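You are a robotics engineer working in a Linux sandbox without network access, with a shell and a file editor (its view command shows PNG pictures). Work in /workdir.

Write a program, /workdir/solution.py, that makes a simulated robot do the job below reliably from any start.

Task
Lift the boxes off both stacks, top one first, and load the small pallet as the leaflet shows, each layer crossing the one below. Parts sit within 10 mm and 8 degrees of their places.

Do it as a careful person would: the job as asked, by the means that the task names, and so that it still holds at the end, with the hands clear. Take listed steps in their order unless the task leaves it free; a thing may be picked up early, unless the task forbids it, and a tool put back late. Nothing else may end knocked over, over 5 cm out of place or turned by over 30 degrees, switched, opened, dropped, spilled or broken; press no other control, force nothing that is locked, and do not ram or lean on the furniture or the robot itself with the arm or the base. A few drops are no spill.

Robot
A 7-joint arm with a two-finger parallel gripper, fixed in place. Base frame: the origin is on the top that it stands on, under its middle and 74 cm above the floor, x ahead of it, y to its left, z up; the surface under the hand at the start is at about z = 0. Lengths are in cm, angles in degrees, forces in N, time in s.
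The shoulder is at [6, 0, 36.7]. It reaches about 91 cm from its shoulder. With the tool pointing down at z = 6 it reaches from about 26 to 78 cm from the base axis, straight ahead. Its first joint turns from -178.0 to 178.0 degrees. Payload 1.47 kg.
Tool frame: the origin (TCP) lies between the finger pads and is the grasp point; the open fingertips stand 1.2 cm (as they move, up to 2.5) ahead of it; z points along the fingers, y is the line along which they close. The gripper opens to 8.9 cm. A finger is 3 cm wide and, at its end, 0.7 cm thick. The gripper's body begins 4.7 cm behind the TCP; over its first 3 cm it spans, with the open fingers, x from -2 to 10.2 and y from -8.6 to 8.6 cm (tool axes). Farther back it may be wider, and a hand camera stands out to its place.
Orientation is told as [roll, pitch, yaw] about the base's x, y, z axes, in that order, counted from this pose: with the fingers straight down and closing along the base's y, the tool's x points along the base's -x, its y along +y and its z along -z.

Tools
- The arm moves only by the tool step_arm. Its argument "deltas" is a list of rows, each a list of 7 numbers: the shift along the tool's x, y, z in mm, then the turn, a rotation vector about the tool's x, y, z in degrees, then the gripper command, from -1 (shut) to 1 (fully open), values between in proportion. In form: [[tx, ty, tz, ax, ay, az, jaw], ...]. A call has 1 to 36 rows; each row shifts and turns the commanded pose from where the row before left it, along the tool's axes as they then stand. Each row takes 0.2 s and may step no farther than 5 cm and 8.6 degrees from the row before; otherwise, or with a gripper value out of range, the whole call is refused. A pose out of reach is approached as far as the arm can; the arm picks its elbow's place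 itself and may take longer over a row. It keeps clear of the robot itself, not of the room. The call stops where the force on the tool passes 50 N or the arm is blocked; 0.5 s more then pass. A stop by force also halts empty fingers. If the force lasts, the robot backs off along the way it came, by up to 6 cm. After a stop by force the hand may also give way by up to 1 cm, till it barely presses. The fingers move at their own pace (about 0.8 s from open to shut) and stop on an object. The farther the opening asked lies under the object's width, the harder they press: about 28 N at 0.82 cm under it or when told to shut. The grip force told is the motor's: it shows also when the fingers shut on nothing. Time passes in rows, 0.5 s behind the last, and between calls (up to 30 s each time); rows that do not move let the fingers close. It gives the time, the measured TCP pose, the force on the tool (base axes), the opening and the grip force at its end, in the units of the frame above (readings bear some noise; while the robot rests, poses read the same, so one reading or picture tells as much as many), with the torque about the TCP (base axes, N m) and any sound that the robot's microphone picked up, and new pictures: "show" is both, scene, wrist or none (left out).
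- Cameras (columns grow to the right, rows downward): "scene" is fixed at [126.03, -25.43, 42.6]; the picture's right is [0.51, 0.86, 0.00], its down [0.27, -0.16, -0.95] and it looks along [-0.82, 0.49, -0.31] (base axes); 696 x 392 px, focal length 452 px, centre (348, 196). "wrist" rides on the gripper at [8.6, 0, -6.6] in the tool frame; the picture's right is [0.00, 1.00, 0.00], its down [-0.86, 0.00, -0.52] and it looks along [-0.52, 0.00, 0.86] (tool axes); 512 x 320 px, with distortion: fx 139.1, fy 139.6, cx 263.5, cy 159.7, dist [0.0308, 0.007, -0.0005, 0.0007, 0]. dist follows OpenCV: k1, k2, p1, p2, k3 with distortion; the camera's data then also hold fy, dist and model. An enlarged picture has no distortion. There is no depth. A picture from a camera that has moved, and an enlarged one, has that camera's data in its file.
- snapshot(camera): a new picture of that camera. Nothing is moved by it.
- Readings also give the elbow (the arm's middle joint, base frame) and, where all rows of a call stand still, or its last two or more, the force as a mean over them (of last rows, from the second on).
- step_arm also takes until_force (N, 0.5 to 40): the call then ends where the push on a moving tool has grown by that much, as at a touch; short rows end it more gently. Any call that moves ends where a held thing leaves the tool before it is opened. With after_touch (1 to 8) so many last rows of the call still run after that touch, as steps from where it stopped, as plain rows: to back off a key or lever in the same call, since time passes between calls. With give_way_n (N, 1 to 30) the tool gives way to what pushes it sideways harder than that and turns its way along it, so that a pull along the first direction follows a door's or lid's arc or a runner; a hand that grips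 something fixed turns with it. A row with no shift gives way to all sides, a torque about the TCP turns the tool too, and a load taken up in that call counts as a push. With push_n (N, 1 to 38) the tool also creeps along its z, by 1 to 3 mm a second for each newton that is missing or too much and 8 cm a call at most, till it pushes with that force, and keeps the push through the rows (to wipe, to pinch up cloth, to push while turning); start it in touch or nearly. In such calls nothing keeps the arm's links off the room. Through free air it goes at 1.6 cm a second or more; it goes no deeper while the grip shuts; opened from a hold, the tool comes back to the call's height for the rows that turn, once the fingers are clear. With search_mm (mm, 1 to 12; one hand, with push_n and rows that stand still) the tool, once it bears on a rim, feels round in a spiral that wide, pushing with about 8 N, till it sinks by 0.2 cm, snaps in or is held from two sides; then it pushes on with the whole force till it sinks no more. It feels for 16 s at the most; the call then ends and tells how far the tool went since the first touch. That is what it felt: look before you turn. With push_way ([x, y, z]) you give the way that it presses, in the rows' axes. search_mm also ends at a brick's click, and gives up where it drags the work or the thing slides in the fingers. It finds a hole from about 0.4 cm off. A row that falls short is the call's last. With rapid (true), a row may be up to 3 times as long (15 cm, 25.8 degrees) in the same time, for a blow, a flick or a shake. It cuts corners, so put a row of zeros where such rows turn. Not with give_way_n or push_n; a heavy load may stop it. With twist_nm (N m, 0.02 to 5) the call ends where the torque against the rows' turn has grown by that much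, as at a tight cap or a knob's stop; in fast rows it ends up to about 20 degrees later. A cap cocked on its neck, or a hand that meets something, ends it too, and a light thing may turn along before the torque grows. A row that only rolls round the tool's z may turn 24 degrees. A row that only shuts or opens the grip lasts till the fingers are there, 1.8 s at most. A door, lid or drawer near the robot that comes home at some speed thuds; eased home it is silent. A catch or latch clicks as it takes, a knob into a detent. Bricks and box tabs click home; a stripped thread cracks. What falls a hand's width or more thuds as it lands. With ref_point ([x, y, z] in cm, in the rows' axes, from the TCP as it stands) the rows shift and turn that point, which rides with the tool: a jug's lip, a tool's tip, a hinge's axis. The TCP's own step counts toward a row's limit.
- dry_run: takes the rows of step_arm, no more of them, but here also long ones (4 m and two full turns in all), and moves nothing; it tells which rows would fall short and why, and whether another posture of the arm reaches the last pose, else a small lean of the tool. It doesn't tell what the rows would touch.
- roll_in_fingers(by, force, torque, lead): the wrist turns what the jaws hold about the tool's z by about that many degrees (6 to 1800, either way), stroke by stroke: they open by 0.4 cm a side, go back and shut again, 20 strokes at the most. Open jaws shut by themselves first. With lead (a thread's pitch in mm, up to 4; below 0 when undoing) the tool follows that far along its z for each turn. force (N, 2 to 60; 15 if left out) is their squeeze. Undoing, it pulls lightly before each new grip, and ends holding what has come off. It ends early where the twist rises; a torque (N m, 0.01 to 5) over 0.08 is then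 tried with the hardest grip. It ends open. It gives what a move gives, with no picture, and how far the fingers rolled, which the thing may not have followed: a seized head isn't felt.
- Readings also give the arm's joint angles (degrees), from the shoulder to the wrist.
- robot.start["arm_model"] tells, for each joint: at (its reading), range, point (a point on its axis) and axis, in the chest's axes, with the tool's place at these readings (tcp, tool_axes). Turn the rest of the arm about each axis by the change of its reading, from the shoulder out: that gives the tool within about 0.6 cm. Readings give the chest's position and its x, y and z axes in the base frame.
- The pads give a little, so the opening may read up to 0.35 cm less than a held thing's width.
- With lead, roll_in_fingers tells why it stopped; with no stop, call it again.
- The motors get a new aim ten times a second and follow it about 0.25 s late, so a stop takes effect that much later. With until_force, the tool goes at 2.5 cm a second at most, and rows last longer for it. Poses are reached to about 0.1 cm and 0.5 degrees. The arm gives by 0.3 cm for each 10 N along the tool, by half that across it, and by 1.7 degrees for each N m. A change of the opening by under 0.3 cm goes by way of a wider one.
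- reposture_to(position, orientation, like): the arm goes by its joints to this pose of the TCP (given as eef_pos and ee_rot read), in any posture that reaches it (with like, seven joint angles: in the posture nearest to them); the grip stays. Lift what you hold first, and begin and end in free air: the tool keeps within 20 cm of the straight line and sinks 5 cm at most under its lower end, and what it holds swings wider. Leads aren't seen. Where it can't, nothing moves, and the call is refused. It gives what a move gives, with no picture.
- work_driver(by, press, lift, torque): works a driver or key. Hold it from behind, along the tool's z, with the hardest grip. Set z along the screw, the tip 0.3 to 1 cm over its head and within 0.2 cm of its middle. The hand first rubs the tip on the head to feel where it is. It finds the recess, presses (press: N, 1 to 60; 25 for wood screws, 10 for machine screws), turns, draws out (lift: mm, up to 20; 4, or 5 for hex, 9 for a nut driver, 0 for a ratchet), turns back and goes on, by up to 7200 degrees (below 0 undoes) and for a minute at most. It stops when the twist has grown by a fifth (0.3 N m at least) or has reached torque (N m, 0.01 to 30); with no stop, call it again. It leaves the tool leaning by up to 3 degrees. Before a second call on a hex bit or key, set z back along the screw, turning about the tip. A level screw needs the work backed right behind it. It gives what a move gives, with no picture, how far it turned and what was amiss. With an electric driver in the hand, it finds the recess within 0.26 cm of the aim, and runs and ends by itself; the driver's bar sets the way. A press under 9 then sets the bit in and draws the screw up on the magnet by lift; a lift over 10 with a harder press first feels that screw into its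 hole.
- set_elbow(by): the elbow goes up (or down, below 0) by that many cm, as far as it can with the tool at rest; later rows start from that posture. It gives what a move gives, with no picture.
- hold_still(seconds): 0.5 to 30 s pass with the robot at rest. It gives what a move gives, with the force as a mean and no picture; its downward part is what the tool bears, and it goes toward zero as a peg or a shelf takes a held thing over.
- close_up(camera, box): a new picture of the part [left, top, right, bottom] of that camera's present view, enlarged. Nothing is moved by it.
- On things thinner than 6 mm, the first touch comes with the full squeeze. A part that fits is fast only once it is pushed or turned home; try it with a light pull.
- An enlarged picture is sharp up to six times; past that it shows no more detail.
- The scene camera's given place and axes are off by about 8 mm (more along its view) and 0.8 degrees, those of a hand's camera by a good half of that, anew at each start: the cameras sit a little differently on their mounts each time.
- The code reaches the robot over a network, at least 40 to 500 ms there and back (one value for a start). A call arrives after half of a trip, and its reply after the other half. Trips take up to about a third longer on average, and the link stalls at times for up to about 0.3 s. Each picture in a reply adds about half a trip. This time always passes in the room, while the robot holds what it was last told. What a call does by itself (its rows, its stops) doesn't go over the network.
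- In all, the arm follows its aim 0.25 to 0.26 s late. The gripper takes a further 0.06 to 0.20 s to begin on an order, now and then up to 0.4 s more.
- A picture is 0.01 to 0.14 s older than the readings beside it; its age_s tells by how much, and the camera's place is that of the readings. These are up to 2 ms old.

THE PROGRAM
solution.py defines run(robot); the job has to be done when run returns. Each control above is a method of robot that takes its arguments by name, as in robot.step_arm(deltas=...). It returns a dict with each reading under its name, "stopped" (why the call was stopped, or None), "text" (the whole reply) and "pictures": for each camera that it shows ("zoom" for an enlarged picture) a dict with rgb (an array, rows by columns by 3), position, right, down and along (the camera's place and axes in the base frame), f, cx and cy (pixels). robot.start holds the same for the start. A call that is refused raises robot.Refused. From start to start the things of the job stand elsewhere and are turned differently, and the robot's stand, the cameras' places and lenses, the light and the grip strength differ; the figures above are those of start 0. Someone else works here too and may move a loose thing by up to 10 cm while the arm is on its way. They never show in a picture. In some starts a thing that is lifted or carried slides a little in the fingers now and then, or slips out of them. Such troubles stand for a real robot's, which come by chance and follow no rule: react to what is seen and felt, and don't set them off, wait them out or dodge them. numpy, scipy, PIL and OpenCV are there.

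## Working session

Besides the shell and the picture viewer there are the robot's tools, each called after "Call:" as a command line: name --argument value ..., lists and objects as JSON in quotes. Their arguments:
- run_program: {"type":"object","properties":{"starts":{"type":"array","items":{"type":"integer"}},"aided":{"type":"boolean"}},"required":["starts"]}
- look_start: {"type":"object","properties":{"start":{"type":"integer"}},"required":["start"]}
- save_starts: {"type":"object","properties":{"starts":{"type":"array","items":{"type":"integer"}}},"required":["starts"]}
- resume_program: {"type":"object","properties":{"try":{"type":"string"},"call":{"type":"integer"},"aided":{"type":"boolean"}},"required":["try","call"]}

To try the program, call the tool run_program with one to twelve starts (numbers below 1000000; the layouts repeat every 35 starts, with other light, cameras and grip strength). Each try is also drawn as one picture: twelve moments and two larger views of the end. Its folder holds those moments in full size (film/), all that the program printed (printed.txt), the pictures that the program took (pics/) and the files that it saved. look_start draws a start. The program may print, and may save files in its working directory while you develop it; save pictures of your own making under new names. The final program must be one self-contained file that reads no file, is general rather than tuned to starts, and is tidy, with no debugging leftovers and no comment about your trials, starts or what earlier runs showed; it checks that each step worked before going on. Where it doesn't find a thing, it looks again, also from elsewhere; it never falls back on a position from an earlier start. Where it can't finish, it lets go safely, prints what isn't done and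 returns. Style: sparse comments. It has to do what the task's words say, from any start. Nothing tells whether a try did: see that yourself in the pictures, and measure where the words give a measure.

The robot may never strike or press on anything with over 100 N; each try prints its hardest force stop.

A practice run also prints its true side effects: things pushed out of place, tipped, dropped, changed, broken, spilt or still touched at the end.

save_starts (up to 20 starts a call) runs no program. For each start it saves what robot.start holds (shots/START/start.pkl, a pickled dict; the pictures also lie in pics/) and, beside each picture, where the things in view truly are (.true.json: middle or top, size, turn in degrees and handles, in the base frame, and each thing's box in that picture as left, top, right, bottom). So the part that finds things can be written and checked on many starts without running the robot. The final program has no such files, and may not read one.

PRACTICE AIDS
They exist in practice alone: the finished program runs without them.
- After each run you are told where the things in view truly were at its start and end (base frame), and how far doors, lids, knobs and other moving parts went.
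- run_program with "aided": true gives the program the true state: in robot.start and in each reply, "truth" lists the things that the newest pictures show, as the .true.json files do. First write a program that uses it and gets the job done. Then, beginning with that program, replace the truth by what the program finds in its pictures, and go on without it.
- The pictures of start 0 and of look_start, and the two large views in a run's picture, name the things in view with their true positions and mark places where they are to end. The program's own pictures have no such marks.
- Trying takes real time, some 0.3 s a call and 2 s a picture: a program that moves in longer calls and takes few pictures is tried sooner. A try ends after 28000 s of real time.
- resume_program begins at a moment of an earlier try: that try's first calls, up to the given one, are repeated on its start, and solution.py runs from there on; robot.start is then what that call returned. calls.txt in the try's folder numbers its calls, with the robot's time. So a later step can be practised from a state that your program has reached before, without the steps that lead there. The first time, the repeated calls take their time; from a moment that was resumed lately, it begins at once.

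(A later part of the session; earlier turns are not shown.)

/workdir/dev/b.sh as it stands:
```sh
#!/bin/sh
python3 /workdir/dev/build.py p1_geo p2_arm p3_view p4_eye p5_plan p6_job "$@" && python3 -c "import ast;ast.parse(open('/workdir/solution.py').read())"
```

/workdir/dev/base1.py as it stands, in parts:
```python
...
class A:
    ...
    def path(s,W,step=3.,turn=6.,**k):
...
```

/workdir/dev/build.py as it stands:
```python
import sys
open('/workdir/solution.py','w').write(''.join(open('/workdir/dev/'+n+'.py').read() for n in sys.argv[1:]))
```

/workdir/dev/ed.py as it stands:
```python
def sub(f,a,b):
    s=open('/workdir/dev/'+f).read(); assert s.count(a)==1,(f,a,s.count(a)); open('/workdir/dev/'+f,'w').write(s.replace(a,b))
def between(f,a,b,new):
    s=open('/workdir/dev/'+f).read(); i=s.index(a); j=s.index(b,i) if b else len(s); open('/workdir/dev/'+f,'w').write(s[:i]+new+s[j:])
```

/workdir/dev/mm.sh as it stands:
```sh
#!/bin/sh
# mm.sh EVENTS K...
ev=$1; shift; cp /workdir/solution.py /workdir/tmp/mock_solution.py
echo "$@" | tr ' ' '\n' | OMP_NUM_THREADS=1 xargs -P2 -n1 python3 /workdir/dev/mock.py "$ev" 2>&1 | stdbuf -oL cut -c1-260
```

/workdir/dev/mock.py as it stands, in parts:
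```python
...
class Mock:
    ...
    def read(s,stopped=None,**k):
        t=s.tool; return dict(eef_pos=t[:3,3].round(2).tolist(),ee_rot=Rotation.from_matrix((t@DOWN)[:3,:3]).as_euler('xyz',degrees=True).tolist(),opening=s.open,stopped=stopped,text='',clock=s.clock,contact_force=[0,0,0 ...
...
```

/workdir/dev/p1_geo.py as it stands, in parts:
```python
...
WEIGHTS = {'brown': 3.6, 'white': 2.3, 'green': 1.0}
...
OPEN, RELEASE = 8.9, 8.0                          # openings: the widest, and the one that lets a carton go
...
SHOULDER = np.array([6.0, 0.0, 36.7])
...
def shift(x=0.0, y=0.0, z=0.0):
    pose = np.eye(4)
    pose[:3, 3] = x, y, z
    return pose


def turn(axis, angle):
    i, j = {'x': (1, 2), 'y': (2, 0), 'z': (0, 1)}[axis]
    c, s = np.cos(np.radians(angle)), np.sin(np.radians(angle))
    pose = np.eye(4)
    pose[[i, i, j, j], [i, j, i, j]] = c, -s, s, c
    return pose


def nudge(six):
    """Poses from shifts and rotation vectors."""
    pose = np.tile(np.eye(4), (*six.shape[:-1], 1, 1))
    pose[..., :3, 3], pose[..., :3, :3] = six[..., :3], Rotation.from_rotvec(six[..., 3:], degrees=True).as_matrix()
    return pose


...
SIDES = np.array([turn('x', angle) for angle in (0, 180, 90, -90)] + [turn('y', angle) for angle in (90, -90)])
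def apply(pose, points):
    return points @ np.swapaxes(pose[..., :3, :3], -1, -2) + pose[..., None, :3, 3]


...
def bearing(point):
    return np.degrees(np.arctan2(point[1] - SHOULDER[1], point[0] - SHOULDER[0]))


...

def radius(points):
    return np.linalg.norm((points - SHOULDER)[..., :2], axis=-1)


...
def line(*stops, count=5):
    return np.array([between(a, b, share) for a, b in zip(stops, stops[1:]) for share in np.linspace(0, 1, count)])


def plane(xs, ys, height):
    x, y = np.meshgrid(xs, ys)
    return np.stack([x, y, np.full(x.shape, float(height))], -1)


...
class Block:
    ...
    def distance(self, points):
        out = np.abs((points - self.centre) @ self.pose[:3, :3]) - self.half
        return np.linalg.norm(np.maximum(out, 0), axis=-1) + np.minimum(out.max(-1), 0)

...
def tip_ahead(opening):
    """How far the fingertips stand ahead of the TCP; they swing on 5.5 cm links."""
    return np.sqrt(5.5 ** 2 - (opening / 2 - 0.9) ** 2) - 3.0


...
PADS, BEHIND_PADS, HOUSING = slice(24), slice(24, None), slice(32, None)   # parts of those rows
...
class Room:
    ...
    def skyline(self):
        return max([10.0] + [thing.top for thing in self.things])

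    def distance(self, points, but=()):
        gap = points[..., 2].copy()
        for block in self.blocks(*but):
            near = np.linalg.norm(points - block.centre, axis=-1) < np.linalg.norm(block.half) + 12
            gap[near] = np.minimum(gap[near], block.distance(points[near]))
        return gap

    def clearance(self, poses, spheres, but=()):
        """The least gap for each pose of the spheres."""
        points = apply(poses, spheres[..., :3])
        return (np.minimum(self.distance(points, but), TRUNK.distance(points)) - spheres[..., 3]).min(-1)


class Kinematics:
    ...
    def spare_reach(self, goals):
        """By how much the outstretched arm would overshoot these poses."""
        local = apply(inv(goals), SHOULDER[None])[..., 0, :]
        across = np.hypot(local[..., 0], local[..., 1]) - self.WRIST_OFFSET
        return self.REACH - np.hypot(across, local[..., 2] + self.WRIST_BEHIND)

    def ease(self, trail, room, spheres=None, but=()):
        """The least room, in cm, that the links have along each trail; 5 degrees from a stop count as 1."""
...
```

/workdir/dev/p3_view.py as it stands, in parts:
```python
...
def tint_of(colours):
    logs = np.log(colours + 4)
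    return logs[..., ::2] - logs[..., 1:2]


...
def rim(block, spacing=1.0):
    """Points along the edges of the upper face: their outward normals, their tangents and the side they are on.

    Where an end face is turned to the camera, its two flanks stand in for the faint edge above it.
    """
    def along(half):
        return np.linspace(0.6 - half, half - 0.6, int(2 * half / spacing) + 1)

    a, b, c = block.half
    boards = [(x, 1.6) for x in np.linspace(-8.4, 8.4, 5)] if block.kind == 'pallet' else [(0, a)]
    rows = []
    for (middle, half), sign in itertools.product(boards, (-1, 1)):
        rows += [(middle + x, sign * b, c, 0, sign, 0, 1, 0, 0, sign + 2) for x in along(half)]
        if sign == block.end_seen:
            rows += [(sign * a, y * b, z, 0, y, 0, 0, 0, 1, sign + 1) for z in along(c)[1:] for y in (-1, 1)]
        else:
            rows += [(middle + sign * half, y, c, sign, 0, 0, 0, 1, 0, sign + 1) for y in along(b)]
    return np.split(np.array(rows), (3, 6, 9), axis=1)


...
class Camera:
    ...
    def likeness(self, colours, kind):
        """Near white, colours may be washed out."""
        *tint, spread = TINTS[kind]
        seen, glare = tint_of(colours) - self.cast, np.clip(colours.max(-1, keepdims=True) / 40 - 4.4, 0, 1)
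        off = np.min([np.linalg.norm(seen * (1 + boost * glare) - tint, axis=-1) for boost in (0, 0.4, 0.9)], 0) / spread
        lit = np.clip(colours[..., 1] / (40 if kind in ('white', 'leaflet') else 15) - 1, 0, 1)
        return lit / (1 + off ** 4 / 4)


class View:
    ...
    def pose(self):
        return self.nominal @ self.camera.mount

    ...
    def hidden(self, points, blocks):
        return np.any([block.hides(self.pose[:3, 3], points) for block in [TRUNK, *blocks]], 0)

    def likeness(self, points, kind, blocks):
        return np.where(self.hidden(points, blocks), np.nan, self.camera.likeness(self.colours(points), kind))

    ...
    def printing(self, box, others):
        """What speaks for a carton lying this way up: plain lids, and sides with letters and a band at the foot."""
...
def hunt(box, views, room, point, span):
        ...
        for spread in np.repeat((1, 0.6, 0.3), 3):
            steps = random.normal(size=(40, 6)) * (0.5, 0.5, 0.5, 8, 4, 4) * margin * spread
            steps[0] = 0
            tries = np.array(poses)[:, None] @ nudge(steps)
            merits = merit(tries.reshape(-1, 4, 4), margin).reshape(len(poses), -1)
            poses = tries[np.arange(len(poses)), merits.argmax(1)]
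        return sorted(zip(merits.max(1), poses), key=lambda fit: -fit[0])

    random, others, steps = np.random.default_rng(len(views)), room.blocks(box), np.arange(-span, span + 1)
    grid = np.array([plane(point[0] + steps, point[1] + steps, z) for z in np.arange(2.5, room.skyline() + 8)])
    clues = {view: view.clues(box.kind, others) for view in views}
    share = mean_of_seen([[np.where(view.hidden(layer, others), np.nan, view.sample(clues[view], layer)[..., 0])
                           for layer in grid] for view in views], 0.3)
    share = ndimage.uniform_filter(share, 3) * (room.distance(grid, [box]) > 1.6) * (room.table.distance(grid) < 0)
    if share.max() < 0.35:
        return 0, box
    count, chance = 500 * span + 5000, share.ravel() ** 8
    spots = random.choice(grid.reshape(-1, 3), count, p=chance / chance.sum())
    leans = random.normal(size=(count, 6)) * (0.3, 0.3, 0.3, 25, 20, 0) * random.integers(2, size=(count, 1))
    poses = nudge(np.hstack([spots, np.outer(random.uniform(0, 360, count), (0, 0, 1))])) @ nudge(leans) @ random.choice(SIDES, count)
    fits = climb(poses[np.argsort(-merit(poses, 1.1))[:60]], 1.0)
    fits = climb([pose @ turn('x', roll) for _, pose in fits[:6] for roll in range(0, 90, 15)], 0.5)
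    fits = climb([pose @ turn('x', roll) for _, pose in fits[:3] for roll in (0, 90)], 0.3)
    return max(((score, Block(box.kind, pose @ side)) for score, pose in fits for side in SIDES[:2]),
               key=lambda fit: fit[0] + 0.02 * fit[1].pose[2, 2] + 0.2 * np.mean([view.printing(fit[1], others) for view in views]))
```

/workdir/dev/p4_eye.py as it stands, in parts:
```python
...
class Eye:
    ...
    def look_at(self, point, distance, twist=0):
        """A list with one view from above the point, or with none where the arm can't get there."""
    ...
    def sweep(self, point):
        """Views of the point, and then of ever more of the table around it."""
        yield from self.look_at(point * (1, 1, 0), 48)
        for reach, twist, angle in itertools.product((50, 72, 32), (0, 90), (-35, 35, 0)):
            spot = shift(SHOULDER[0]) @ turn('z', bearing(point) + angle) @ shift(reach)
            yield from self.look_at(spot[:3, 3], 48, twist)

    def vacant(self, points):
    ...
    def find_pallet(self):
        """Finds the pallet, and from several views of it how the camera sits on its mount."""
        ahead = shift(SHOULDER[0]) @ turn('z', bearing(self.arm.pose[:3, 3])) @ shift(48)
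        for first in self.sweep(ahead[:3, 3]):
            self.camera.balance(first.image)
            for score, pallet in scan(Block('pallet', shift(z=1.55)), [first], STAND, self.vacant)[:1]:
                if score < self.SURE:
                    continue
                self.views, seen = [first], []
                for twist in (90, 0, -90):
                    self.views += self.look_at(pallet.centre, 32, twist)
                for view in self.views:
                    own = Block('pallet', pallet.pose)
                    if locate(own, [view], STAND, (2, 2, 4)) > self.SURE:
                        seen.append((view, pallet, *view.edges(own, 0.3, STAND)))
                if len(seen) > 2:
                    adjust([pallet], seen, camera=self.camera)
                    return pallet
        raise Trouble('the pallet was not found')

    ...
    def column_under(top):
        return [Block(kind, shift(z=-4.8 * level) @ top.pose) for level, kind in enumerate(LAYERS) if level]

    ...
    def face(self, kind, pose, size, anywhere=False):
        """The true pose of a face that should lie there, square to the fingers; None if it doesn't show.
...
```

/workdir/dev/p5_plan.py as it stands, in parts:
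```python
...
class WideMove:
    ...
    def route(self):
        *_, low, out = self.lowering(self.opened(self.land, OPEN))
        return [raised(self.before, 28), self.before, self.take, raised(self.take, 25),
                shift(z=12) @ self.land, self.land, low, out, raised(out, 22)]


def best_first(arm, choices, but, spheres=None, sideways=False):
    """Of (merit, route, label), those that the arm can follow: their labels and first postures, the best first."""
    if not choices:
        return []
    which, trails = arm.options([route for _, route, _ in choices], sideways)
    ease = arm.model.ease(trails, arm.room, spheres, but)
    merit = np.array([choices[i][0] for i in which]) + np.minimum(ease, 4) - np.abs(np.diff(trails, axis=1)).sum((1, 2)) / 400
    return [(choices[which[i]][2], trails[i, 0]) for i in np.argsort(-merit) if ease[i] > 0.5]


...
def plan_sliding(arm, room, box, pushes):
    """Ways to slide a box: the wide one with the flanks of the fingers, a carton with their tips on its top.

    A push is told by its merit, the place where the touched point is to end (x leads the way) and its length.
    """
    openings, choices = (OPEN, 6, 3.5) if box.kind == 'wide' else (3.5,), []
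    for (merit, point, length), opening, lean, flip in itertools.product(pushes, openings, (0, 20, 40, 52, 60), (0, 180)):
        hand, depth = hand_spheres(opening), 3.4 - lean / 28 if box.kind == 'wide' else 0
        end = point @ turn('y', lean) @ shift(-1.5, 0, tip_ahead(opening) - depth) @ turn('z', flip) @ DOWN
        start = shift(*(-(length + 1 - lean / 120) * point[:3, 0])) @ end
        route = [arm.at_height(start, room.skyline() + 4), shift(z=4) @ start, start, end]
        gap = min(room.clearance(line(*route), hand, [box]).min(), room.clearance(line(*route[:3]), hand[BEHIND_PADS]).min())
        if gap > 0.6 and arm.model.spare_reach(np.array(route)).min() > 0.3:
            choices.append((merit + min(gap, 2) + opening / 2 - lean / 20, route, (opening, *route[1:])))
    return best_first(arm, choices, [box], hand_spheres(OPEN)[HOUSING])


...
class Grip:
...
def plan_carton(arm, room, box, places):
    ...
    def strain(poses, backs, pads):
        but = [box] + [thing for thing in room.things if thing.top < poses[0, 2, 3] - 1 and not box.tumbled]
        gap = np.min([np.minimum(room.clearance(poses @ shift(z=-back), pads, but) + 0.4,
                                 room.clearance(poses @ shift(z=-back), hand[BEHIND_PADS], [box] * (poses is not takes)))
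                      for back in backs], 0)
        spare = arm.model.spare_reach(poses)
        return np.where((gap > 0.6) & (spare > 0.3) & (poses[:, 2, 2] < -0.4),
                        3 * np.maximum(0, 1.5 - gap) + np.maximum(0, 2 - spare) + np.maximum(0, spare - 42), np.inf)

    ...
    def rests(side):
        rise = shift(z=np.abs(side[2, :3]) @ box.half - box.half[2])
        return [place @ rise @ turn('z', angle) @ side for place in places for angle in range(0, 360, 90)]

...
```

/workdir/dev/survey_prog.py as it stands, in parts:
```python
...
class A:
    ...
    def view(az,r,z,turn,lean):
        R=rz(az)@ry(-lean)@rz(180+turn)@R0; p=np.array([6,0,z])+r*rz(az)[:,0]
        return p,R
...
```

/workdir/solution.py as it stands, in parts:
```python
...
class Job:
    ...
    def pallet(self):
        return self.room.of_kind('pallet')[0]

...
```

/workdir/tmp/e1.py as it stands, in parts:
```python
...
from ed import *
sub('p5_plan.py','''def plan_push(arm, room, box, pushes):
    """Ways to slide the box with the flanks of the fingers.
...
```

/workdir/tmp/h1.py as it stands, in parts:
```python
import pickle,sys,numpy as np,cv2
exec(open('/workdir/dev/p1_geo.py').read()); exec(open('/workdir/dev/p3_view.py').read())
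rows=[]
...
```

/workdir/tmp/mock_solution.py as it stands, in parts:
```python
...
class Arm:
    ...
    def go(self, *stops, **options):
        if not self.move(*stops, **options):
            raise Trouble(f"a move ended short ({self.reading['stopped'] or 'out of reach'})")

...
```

View /workdir/tmp/s.png

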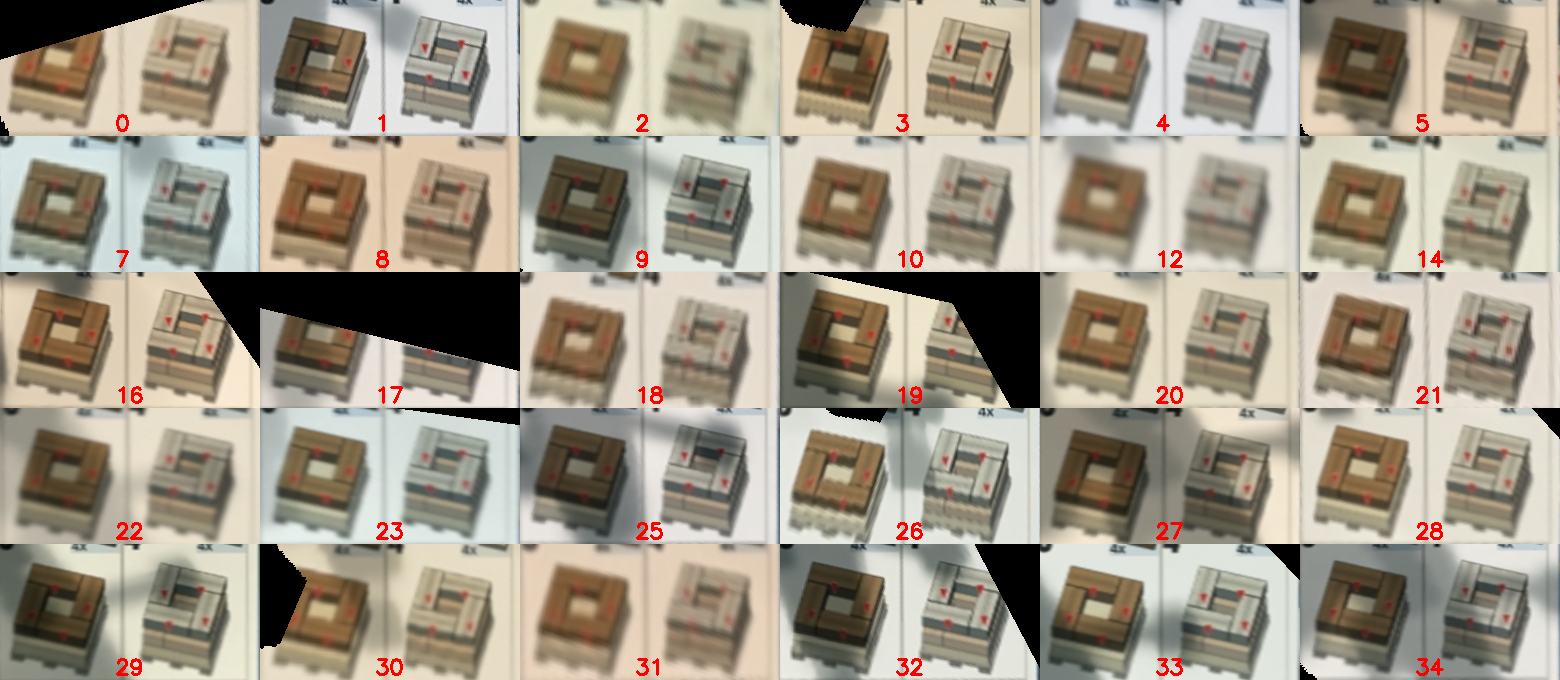

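```bash
cd /workdir; sh dev/b.sh; python3 - <<'EOF'
import ast,re,collections
s=open('/workdir/solution.py').read(); t=ast.parse(s)
words=collections.Counter(re.findall(r'[A-Za-z_]\w*',s))
defs=set()
for n in ast.walk(t):
    if isinstance(n,(ast.FunctionDef,ast.ClassDef)): defs.add(n.name)
    if isinstance(n,ast.Name) and isinstance(n.ctx,ast.Store): defs.add(n.id)
    if isinstance(n,ast.Attribute) and isinstance(n.ctx,ast.Store): defs.add(n.attr)
    if isinstance(n,ast.alias): defs.add(n.asname or n.name)
print('once:',[d for d in defs if words[d]<2])
for f in ast.walk(t):
    if isinstance(f,ast.FunctionDef):
        st={n.id for n in ast.walk(f) if isinstance(n,ast.Name) and isinstance(n.ctx,ast.Store)}|{a.arg for a in f.args.args}
        ld={n.id for n in ast.walk(f) if isinstance(n,ast.Name) and isinstance(n.ctx,ast.Load)}
        if st-ld-{'_','self'}: print(f.name,st-ld-{'_','self'})
attrs={n.attr for n in ast.walk(t) if isinstance(n,ast.Attribute) and isinstance(n.ctx,ast.Store)}-{n.attr for n in ast.walk(t) if isinstance(n,ast.Attribute) and isinstance(n.ctx,ast.Load)}
print('attrs',attrs)
L=s.splitlines(); print(len(L))
for i,l in enumerate(L):
    if len(l)>120: print(i+1,len(l),l.strip())
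EOF
```

```text
once: []
attrs set()
1557
218 125 merit = np.minimum(below, 14) + np.minimum(above, 24) / 2 - box.distance(spots) / 25 - np.abs(radius(spots) - 54) / 8
501 122 for (along, first, second), a, b in itertools.product([np.roll(np.eye(3), i, 0) for i in range(3)], (-1, 1), (-1, 1)):
528 121 off = np.min([np.linalg.norm(seen * (1 + boost * glare) - tint, axis=-1) for boost in (0, 0.4, 0.9)], 0) / spread
576 121 return np.where(self.hidden(points, blocks), np.nan, tint_of(self.colours(points))[..., 1] - self.camera.cast[1])
620 121 points = apply(face.pose, plane(*(np.arange(0.2 - half, half, 0.2) for half in face.half[:2]), face.half[2]))
641 128 colours = np.nan_to_num(np.take_along_axis(colours, np.minimum(np.arange(len(steps)), seen[:, None] - 1)[..., None], 1))
648 125 best = np.arange(len(points)), (peaks * np.sqrt(slope) * np.exp(-passed / 0.15 - (steps / reach) ** 2 / 2)).argmax(1)
649 121 weights = usable * peaks[best] * np.minimum(slope[best] / 0.012, 1) * self.camera.likeness(own[:, 0], block.kind)
760 134 poses = nudge(np.hstack([spots, np.outer(random.uniform(0, 360, count), (0, 0, 1))])) @ nudge(leans) @ random.choice(SIDES, count)
765 132 key=lambda fit: fit[0] + 0.02 * fit[1].pose[2, 2] + 0.2 * np.mean([view.printing(fit[1], others) for view in views]))
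788 124 if not 2 < arm.model.spare_reach(pose) < 38 or radius(pose[:3, 3]) < 25 or pose[2, 3] < self.room.skyline() + 6:
812 127 self.views += self.look_at((shift(SHOULDER[0]) @ turn('z', bearing(pallet.centre) + angle) @ shift(52))[:3, 3], 48)
881 124 return [box for pair in itertools.compress(pairs, likely) for top in pair for box in [top, *self.column_under(top)]]
1029 121 return pose @ shift(0, np.sign(self.hold[2, 1]) * (opening - before) / 2, tip_ahead(before) - tip_ahead(opening))
1052 126 merit = np.array([choices[i][0] for i in which]) + np.minimum(ease, 4) - np.abs(np.diff(trails, axis=1)).sum((1, 2)) / 400
1090 122 for (merit, point, length), opening, lean, flip in itertools.product(pushes, openings, (0, 20, 40, 52, 60), (0, 180)):
1095 125 gap = min(room.clearance(line(*route), hand, [box]).min(), room.clearance(line(*route[:3]), hand[BEHIND_PADS]).min())
1143 122 """A way to take a carton from above, with one of its sides up: off its middle, pitched along it, rolled across it."""
1173 125 return (self.overlap > 0.55 and abs(self.offset) < min(5.4 * self.overlap / WEIGHTS[box.kind], self.length / 2 - 1.5)
1203 121 room.clearance(poses @ shift(z=-back), hand[BEHIND_PADS], [box] * (poses is not takes)))
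1255 122 elsewhere = [pose for pose in rests(SIDES[(SIDES[:, 2, :3] @ home[2, :3]).argmax()]) if box.distance(pose[:3, 3]) > 5]
```

```bash
cd /workdir; for f in runs/02[0-9]_*/log.txt; do awk -v r=$(basename $(dirname $f)) '/ carry_wide /{k="wide"; n++} / carry_carton /{k=$3; n++} /turn_carton/{k="turn"} /!! TROUBLE/ && !/practice/ {s=$0; sub(/.*TROUBLE /,"",s); sub(/; the commanded pose is now the measured one/,"",s); print substr(r,1,3) substr(r,10), n, k, substr(s,1,110)}' $f; done | grep -v "^028\|not found" | sed 's/a move ended short //; s/stopped in row [0-9]*: //' | cut -c1-130
```

```text
020140 7 brown the carton is not where it was | raise Trouble('the carton is not where it was') [21.99, 19.18, 21.14] o 8.88 
020140 8 brown the carton is not where it was | raise Trouble('the carton is not where it was') [22.06, 19.2, 21.21] o 8.88 F
020140 9 brown the carton is not where it was | raise Trouble('the carton is not where it was') [22.06, 19.16, 21.19] o 8.88 
020140 10 brown the carton is not where it was | raise Trouble('the carton is not where it was') [22.05, 19.17, 21.2] o 8.88 F
020140 11 brown the carton is not where it was | raise Trouble('the carton is not where it was') [22.02, 19.14, 21.19] o 8.88 
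020140 12 brown the carton is not where it was | raise Trouble('the carton is not where it was') [22.06, 19.13, 21.14] o 8.88 
020140 13 brown the carton is not where it was | raise Trouble('the carton is not where it was') [22.06, 19.17, 21.15] o 8.88 
020140 14 brown the carton is not where it was | raise Trouble('the carton is not where it was') [22.03, 19.18, 21.17] o 8.88 
020140 15 brown the carton is not where it was | raise Trouble('the carton is not where it was') [22.05, 19.16, 21.22] o 8.88 
020140 16 brown the carton is not where it was | raise Trouble('the carton is not where it was') [22.07, 19.17, 21.19] o 8.88 
020140 17 brown the carton is not where it was | raise Trouble('the carton is not where it was') [22.05, 19.26, 21.18] o 8.88 
020140 18 brown the carton is not where it was | raise Trouble('the carton is not where it was') [22.07, 19.2, 21.2] o 8.88 F 
020140 19 brown the carton is not where it was | raise Trouble('the carton is not where it was') [22.05, 19.2, 21.16] o 8.88 F
020140 20 brown the carton is not where it was | raise Trouble('the carton is not where it was') [22.04, 19.12, 21.22] o 8.88 
020140 21 brown the carton is not where it was | raise Trouble('the carton is not where it was') [22.06, 19.2, 21.22] o 8.88 F
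020140 21 brown the brown boxes do not sit at their places | raise Trouble(f'the {kind} boxes do not sit at their places' [46.
020142 11 green the carton is not where it was | raise Trouble('the carton is not where it was') [31.28, -25.08, 11.85] o 8.03
020142 12 green the carton is not where it was | raise Trouble('the carton is not where it was') [31.24, -24.66, 11.9] o 8.03 
020142 13 green the carton is not where it was | raise Trouble('the carton is not where it was') [31.15, -24.86, 11.83] o 8.02
020142 14 green the carton is not where it was | raise Trouble('the carton is not where it was') [31.23, -24.73, 11.85] o 8.0 
020142 15 green the carton is not where it was | raise Trouble('the carton is not where it was') [31.34, -24.81, 11.91] o 8.0 
020142 16 green the carton is not where it was | raise Trouble('the carton is not where it was') [31.13, -24.73, 11.9] o 7.98 
020142 17 green the carton is not where it was | raise Trouble('the carton is not where it was') [31.23, -24.68, 11.82] o 8.0 
020142 18 green the carton is not where it was | raise Trouble('the carton is not where it was') [31.18, -24.75, 11.9] o 7.99 
020142 19 green the carton is not where it was | raise Trouble('the carton is not where it was') [31.22, -24.66, 11.82] o 8.0 
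020142 20 green the carton is not where it was | raise Trouble('the carton is not where it was') [31.24, -24.76, 11.82] o 7.98
020142 21 green the carton is not where it was | raise Trouble('the carton is not where it was') [31.18, -24.67, 11.81] o 8.01
020142 22 green the carton is not where it was | raise Trouble('the carton is not where it was') [31.19, -24.83, 11.83] o 8.03
020142 23 green the carton is not where it was | raise Trouble('the carton is not where it was') [31.24, -24.71, 11.86] o 8.0 
020142 24 green the carton is not where it was | raise Trouble('the carton is not where it was') [31.17, -24.76, 11.77] o 8.01
020142 25 green the carton is not where it was | raise Trouble('the carton is not where it was') [31.23, -24.74, 11.86] o 8.02
020142 26 green the carton is not where it was | raise Trouble('the carton is not where it was') [31.3, -24.82, 11.8] o 7.99 F
020142 27 green the carton is not where it was | raise Trouble('the carton is not where it was') [31.25, -24.79, 11.87] o 8.02
020142 28 green the carton is not where it was | raise Trouble('the carton is not where it was') [31.06, -24.66, 11.93] o 7.98
020142 29 green the carton is not where it was | raise Trouble('the carton is not where it was') [31.23, -24.76, 11.94] o 8.01
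020142 29 green the green boxes do not sit at their places | raise Trouble(f'the {kind} boxes do not sit at their places' [39.
020144 14 green the carton is not where it was | raise Trouble('the carton is not where it was') [33.11, -18.4, 12.29] o 8.06 
020151 6 white the arm has no way to get at a box | raise Trouble('the arm has no way to get at a box') [31.78, -21.09, 25.46
020168 3 brown the carton did not get to its place | raise Trouble('the carton did not get to its place') [50.22, -13.39, 19.
020169 10 green (the force on the tool changed by as much as was asked; the commanded pos
021140 10 green (the held thing left the tool) | arm.go(arm.at_height(take, take[2, 3] +
021142 9 white (the force on the tool passed its limit at 50 N (the readings are from af
021142 9 white the hand has no way to get at a box | raise Trouble('the hand has no way to get at a box') [40.09, -14.99, 39.
021147 1 wide the wide box is not where it was | raise Trouble('the wide box is not where it was') [11.59, -25.94, 15.97] o 
021147 2 wide the wide box is not where it was | raise Trouble('the wide box is not where it was') [11.69, -25.96, 16.03] o 
021147 3 wide the wide box is not where it was | raise Trouble('the wide box is not where it was') [11.58, -25.96, 16.09] o 
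021147 4 wide the wide box is not where it was | raise Trouble('the wide box is not where it was') [11.64, -26.03, 16.0] o 8
021147 5 wide the wide box is not where it was | raise Trouble('the wide box is not where it was') [11.51, -25.96, 16.01] o 
021147 6 wide the wide box is not where it was | raise Trouble('the wide box is not where it was') [11.56, -25.91, 16.02] o 
021147 7 wide the wide box is not where it was | raise Trouble('the wide box is not where it was') [11.6, -25.97, 16.03] o 8
021147 8 wide the wide box is not where it was | raise Trouble('the wide box is not where it was') [11.55, -25.92, 16.11] o 
021147 9 wide the wide box is not where it was | raise Trouble('the wide box is not where it was') [11.61, -26.06, 16.04] o 
021147 9 wide the wide box does not lie at its place | raise Trouble('the wide box does not lie at its place') [21.75, -25.7
021148 1 wide the arm has no way to get at a box | raise Trouble('the arm has no way to get at a box') [37.88, 3.92, 35.08] 
021148 1 wide the arm has no way to get at a box | raise Trouble('the arm has no way to get at a box') [37.62, 4.18, 35.06] 
021148 1 wide the arm has no way to get at a box | raise Trouble('the arm has no way to get at a box') [37.62, 4.17, 35.06] 
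021148 1 wide the arm has no way to get at a box | raise Trouble('the arm has no way to get at a box') [37.62, 4.15, 35.06] 
021148 1 wide the arm has no way to get at a box | raise Trouble('the arm has no way to get at a box') [37.65, 4.22, 35.09] 
021148 1 wide the arm has no way to get at a box | raise Trouble('the arm has no way to get at a box') [37.63, 4.13, 35.1] o
021148 1 wide the wide box does not lie at its place | raise Trouble('the wide box does not lie at its place') [37.68, 4.06,
021150 4 brown (the held thing left the tool) | arm.go(raised(goal, height) @ hold) [49
021150 6 brown the carton is not where it was | raise Trouble('the carton is not where it was') [22.83, -22.32, 20.97] o 7.99
021150 6 brown the hand has no way to get at a box | raise Trouble('the hand has no way to get at a box') [40.67, -3.03, 35.8
021151 8 white (the held thing left the tool) | arm.go(arm.at_height(take, take[2, 3] + 
021151 17 green (the held thing left the tool) | arm.go(arm.at_height(take, take[2, 3] + 
022158 1 wide the wide box is not where it was | raise Trouble('the wide box is not where it was') [-3.18, -36.05, 16.89] o 
023142 11 green the carton did not get to its place | raise Trouble('the carton did not get to its place') [41.31, -22.11, 28.
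023147 8 white the carton did not get to its place | raise Trouble('the carton did not get to its place') [22.37, -23.86, 16.
023154 12 green (the held thing left the tool) | arm.go(arm.at_height(take, take[2, 3] +
023157 7 green (the held thing left the tool) | arm.go(arm.at_height(take, take[2, 3] +
023157 15 green (the held thing left the tool) | arm.go(arm.at_height(take, take[2, 3] +
023158 7 white (the force on the tool changed by as much as was asked; the commanded pos
023159 10 green (the force on the tool changed by as much as was asked; the commanded pos
024160 14 green (the held thing left the tool) | arm.go(arm.at_height(take, take[2, 3] + 
024166 5 brown (the held thing left the tool) | arm.go(arm.at_height(take, take[2, 3] + 
024167 7 green (the force on the tool changed by as much as was asked; the commanded pos
024167 8 white the carton did not get to its place | raise Trouble('the carton did not get to its place') [43.89, -32.06, 24.
024167 9 green (the force on the tool changed by as much as was asked; the commanded pos
024171 11 green the fingers did not get the carton | raise Trouble('the fingers did not get the carton') [25.15, 67.24, 3.73] 
024172 11 green the fingers did not get the carton | raise Trouble('the fingers did not get the carton') [62.38, -15.3, 3.66] 
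026176 11 green (the held thing left the tool) | arm.go(arm.at_height(take, take[2, 3] + 
026176 12 green (the held thing left the tool) | arm.go(arm.at_height(take, take[2, 3] + 
026176 14 green (the held thing left the tool) | arm.go(arm.at_height(take, take[2, 3] + 
026176 16 green (the held thing left the tool) | arm.go(raised(goal, height) @ hold) [24
026178 10 green the hand met something on its way to a carton | raise Trouble('the hand met something on its way to a carton [
026180 13 green the hand met something on its way to a carton | raise Trouble('the hand met something on its way to a carton [
026197 8 green (the held thing left the tool) | arm.go(arm.at_height(take, take[2, 3] +
026197 10 green (the held thing left the tool) | arm.go(arm.at_height(take, take[2, 3] +
026197 14 green the hand has no way to get at a box | raise Trouble('the hand has no way to get at a box') [45.33, 10.69, 29.5
026204 10 green the hand met something on its way to a carton | raise Trouble('the hand met something on its way to a carton [
027177 7 white the carton did not get to its place | raise Trouble('the carton did not get to its place') [54.58, -22.21, 24.
027177 11 green the carton is not where it was | raise Trouble('the carton is not where it was') [30.95, -25.13, 11.81] o 8.02
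027232 11 green the carton did not get to its place | raise Trouble('the carton did not get to its place') [45.23, 11.6, 29.06
029250 12 green the hand met something on its way to a carton | raise Trouble('the hand met something on its way to a carton [
029262 5 brown (out of reach) | arm.go(*found,step=2.5); arm.grip(OPEN); arm.go(raised(arm.a [15.29, 46.95
029262 11 white (the held thing left the tool) | arm.go(raised(goal, height) @ hold) [46
029262 13 green (the held thing left the tool) | arm.go(arm.at_height(take, take[2, 3] + 
```

```bash
cd /workdir; cp dev/p*.py dev/bak/; cat > tmp/e.py <<'EOF'
import sys; sys.path.insert(0,'/workdir/dev')
from ed import *
F='p1_geo.py'
sub(F,"""        merit = np.minimum(below, 14) + np.minimum(above, 24) / 2 - box.distance(spots) / 25 - np.abs(radius(spots) - 54) / 8
        spots, places = spots[np.argsort(-merit)][below[np.argsort(-merit)] > 8.5], []
""","""        roomy = np.minimum(below, 14) + np.minimum(above, 24) / 2
        order = np.argsort(box.distance(spots) / 25 + np.abs(radius(spots) - 54) / 8 - roomy)
        spots, places = spots[order][below[order] > 8.5], []
""")
sub(F,"""def radius(points):""","""def around(point, angle, reach):
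    \"\"\"The spot on the table that lies so far from the shoulder, so many degrees aside of the point.\"\"\"
    return (shift(SHOULDER[0]) @ turn('z', bearing(point) + angle) @ shift(reach))[:3, 3]


def radius(points):""")
F='p3_view.py'
sub(F,"""    rows = []
    for (along, first, second), a, b in itertools.product([np.roll(np.eye(3), i, 0) for i in range(3)], (-1, 1), (-1, 1)):
""","""    rows, axes = [], [np.roll(np.eye(3), i, 0) for i in range(3)]
    for (along, first, second), a, b in itertools.product(axes, (-1, 1), (-1, 1)):
""")
sub(F,"""        off = np.min([np.linalg.norm(seen * (1 + boost * glare) - tint, axis=-1) for boost in (0, 0.4, 0.9)], 0) / spread
""","""        off = np.min([np.linalg.norm(seen * (1 + boost * glare) - tint, axis=-1) for boost in (0, 0.4, 0.9)], 0)
""")
sub(F,"lit / (1 + off ** 4 / 4)","lit / (1 + (off / spread) ** 4 / 4)")
sub(F,"""        return np.where(self.hidden(points, blocks), np.nan, tint_of(self.colours(points))[..., 1] - self.camera.cast[1])
""","""        tints = tint_of(self.colours(points)) - self.camera.cast
        return np.where(self.hidden(points, blocks), np.nan, tints[..., 1])
""")
sub(F,"""            points = apply(face.pose, plane(*(np.arange(0.2 - half, half, 0.2) for half in face.half[:2]), face.half[2]))
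""","""            xs, ys = (np.arange(0.2 - half, half, 0.2) for half in face.half[:2])
            points = apply(face.pose, plane(xs, ys, face.half[2]))
""")
sub(F,"""        colours = np.nan_to_num(np.take_along_axis(colours, np.minimum(np.arange(len(steps)), seen[:, None] - 1)[..., None], 1))
""","""        last_seen = np.minimum(np.arange(len(steps)), seen[:, None] - 1)
        colours = np.nan_to_num(np.take_along_axis(colours, last_seen[..., None], 1))
""")
sub(F,"""        best = np.arange(len(points)), (peaks * np.sqrt(slope) * np.exp(-passed / 0.15 - (steps / reach) ** 2 / 2)).argmax(1)
        weights = usable * peaks[best] * np.minimum(slope[best] / 0.012, 1) * self.camera.likeness(own[:, 0], block.kind)
""","""        merit = peaks * np.sqrt(slope) * np.exp(-passed / 0.15 - (steps / reach) ** 2 / 2)
        best, like = (np.arange(len(points)), merit.argmax(1)), self.camera.likeness(own[:, 0], block.kind)
        weights = usable * peaks[best] * np.minimum(slope[best] / 0.012, 1) * like
""")
sub(F,"""    poses = nudge(np.hstack([spots, np.outer(random.uniform(0, 360, count), (0, 0, 1))])) @ nudge(leans) @ random.choice(SIDES, count)
""","""    headings = np.outer(random.uniform(0, 360, count), (0, 0, 1))
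    poses = nudge(np.hstack([spots, headings])) @ nudge(leans) @ random.choice(SIDES, count)
""")
sub(F,"""    return max(((score, Block(box.kind, pose @ side)) for score, pose in fits for side in SIDES[:2]),
               key=lambda fit: fit[0] + 0.02 * fit[1].pose[2, 2] + 0.2 * np.mean([view.printing(fit[1], others) for view in views]))
""","""    return max(((score, Block(box.kind, pose @ side)) for score, pose in fits for side in SIDES[:2]),
               key=lambda fit: fit[0] + right_way_up(fit[1]))
""")
sub(F,"""    random, others, steps = np""","""    def right_way_up(block):
        return 0.02 * block.pose[2, 2] + 0.2 * np.mean([view.printing(block, others) for view in views])

    random, others, steps = np""")
F='p4_eye.py'
sub(F,"""            if not 2 < arm.model.spare_reach(pose) < 38 or radius(pose[:3, 3]) < 25 or pose[2, 3] < self.room.skyline() + 6:
""","""            within_reach = 2 < arm.model.spare_reach(pose) < 38 and radius(pose[:3, 3]) >= 25
            if not within_reach or pose[2, 3] < self.room.skyline() + 6:
""")
sub(F,"""            spot = shift(SHOULDER[0]) @ turn('z', bearing(point) + angle) @ shift(reach)
            yield from self.look_at(spot[:3, 3], 48, twist)
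""","""            yield from self.look_at(around(point, angle, reach), 48, twist)
""")
sub(F,"""self.look_at((shift(SHOULDER[0]) @ turn('z', bearing(pallet.centre) + angle) @ shift(52))[:3, 3], 48)""","""self.look_at(around(pallet.centre, angle, 52), 48)""")
sub(F,"""        ahead = shift(SHOULDER[0]) @ turn('z', bearing(self.arm.pose[:3, 3])) @ shift(48)
        for first in self.sweep(ahead[:3, 3]):
""","""        for first in self.sweep(around(self.arm.pose[:3, 3], 0, 48)):
""")
sub(F,"""        return [box for pair in itertools.compress(pairs, likely) for top in pair for box in [top, *self.column_under(top)]]
""","""        tops = [top for pair in itertools.compress(pairs, likely) for top in pair]
        return [box for top in tops for box in [top, *self.column_under(top)]]
""")
F='p5_plan.py'
sub(F,"""        return pose @ shift(0, np.sign(self.hold[2, 1]) * (opening - before) / 2, tip_ahead(before) - tip_ahead(opening))
""","""        upward = np.sign(self.hold[2, 1]) * (opening - before) / 2
        return pose @ shift(0, upward, tip_ahead(before) - tip_ahead(opening))
""")
sub(F,"""    ease = arm.model.ease(trails, arm.room, spheres, but)
    merit = np.array([choices[i][0] for i in which]) + np.minimum(ease, 4) - np.abs(np.diff(trails, axis=1)).sum((1, 2)) / 400
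""","""    ease, motion = arm.model.ease(trails, arm.room, spheres, but), np.abs(np.diff(trails, axis=1)).sum((1, 2))
    merit = np.array([choices[i][0] for i in which]) + np.minimum(ease, 4) - motion / 400
""")
sub(F,"""    openings, choices = (OPEN, 6, 3.5) if box.kind == 'wide' else (3.5,), []
    for (merit, point, length), opening, lean, flip in itertools.product(pushes, openings, (0, 20, 40, 52, 60), (0, 180)):
""","""    openings, leans, choices = (OPEN, 6, 3.5) if box.kind == 'wide' else (3.5,), (0, 20, 40, 52, 60), []
    for (merit, point, length), opening, lean, flip in itertools.product(pushes, openings, leans, (0, 180)):
""")
sub(F,"""        gap = min(room.clearance(line(*route), hand, [box]).min(), room.clearance(line(*route[:3]), hand[BEHIND_PADS]).min())
""","""        gap = min(room.clearance(line(*route), hand, [box]).min(),
                  room.clearance(line(*route[:3]), hand[BEHIND_PADS]).min())
""")
sub(F,'''"""A way to take a carton from above, with one of its sides up: off its middle, pitched along it, rolled across it."""''','''"""A way to take a carton that has this side up: off its middle, pitched along it, rolled across it."""''')
sub(F,"""        return (self.overlap > 0.55 and abs(self.offset) < min(5.4 * self.overlap / WEIGHTS[box.kind], self.length / 2 - 1.5)
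""","""        farthest = min(5.4 * self.overlap / WEIGHTS[box.kind], self.length / 2 - 1.5)
        return (self.overlap > 0.55 and abs(self.offset) < farthest
""")
sub(F,"""        gap = np.min([np.minimum(room.clearance(poses @ shift(z=-back), pads, but) + 0.4,
                                 room.clearance(poses @ shift(z=-back), hand[BEHIND_PADS], [box] * (poses is not takes)))
""","""        held = [] if poses is takes else [box]
        gap = np.min([np.minimum(room.clearance(poses @ shift(z=-back), pads, but) + 0.4,
                                 room.clearance(poses @ shift(z=-back), hand[BEHIND_PADS], held))
""")
sub(F,"""    elsewhere = [pose for pose in rests(SIDES[(SIDES[:, 2, :3] @ home[2, :3]).argmax()]) if box.distance(pose[:3, 3]) > 5]
""","""    as_it_lies = SIDES[(SIDES[:, 2, :3] @ home[2, :3]).argmax()]
    elsewhere = [pose for pose in rests(as_it_lies) if box.distance(pose[:3, 3]) > 5]
""")
EOF
python3 tmp/e.py && sh dev/b.sh && awk 'length>120{print FILENAME": "FNR}' solution.py; sh dev/b.sh x_dev; cd dev; timeout 500 ./mm.sh "{3:('slip',12),'move':9}" 0 7 11 13 24 6
```

```text
0 137s worst 0.44 troubles 1 push 1 ['slip brown at 125s -> [65.  9. 12.]']
7 145s worst 0.56 troubles 1 push 3 ['slip brown at 174s -> [40. 23. 12.]']
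13 141s worst 0.20 troubles 1 push 0 ['slip brown at 118s -> [34.  0. 12.]']
11 150s worst 0.38 troubles 1 push 0 ['slip brown at 117s -> [ 44. -10.   2.]']
6 108s worst 0.34 troubles 1 push 0 ['slip brown at 111s -> [67.  7. 11.]']
24 136s worst 0.34 troubles 1 push 0 ['slip brown at 115s -> [ 11. -39.  12.]']
```

```bash
cd /workdir; sh dev/b.sh; wc -l solution.py; grep -nE "truth|pickle|open\(|DEV|print\(" solution.py; md5sum solution.py
```

```text
1576 solution.py
1575:        print(f"Stopped: {trouble}. Not done: loading the {', '.join(job.undone)} boxes.")
f559cae06650465d4ca09dc5d408d99d  solution.py
```

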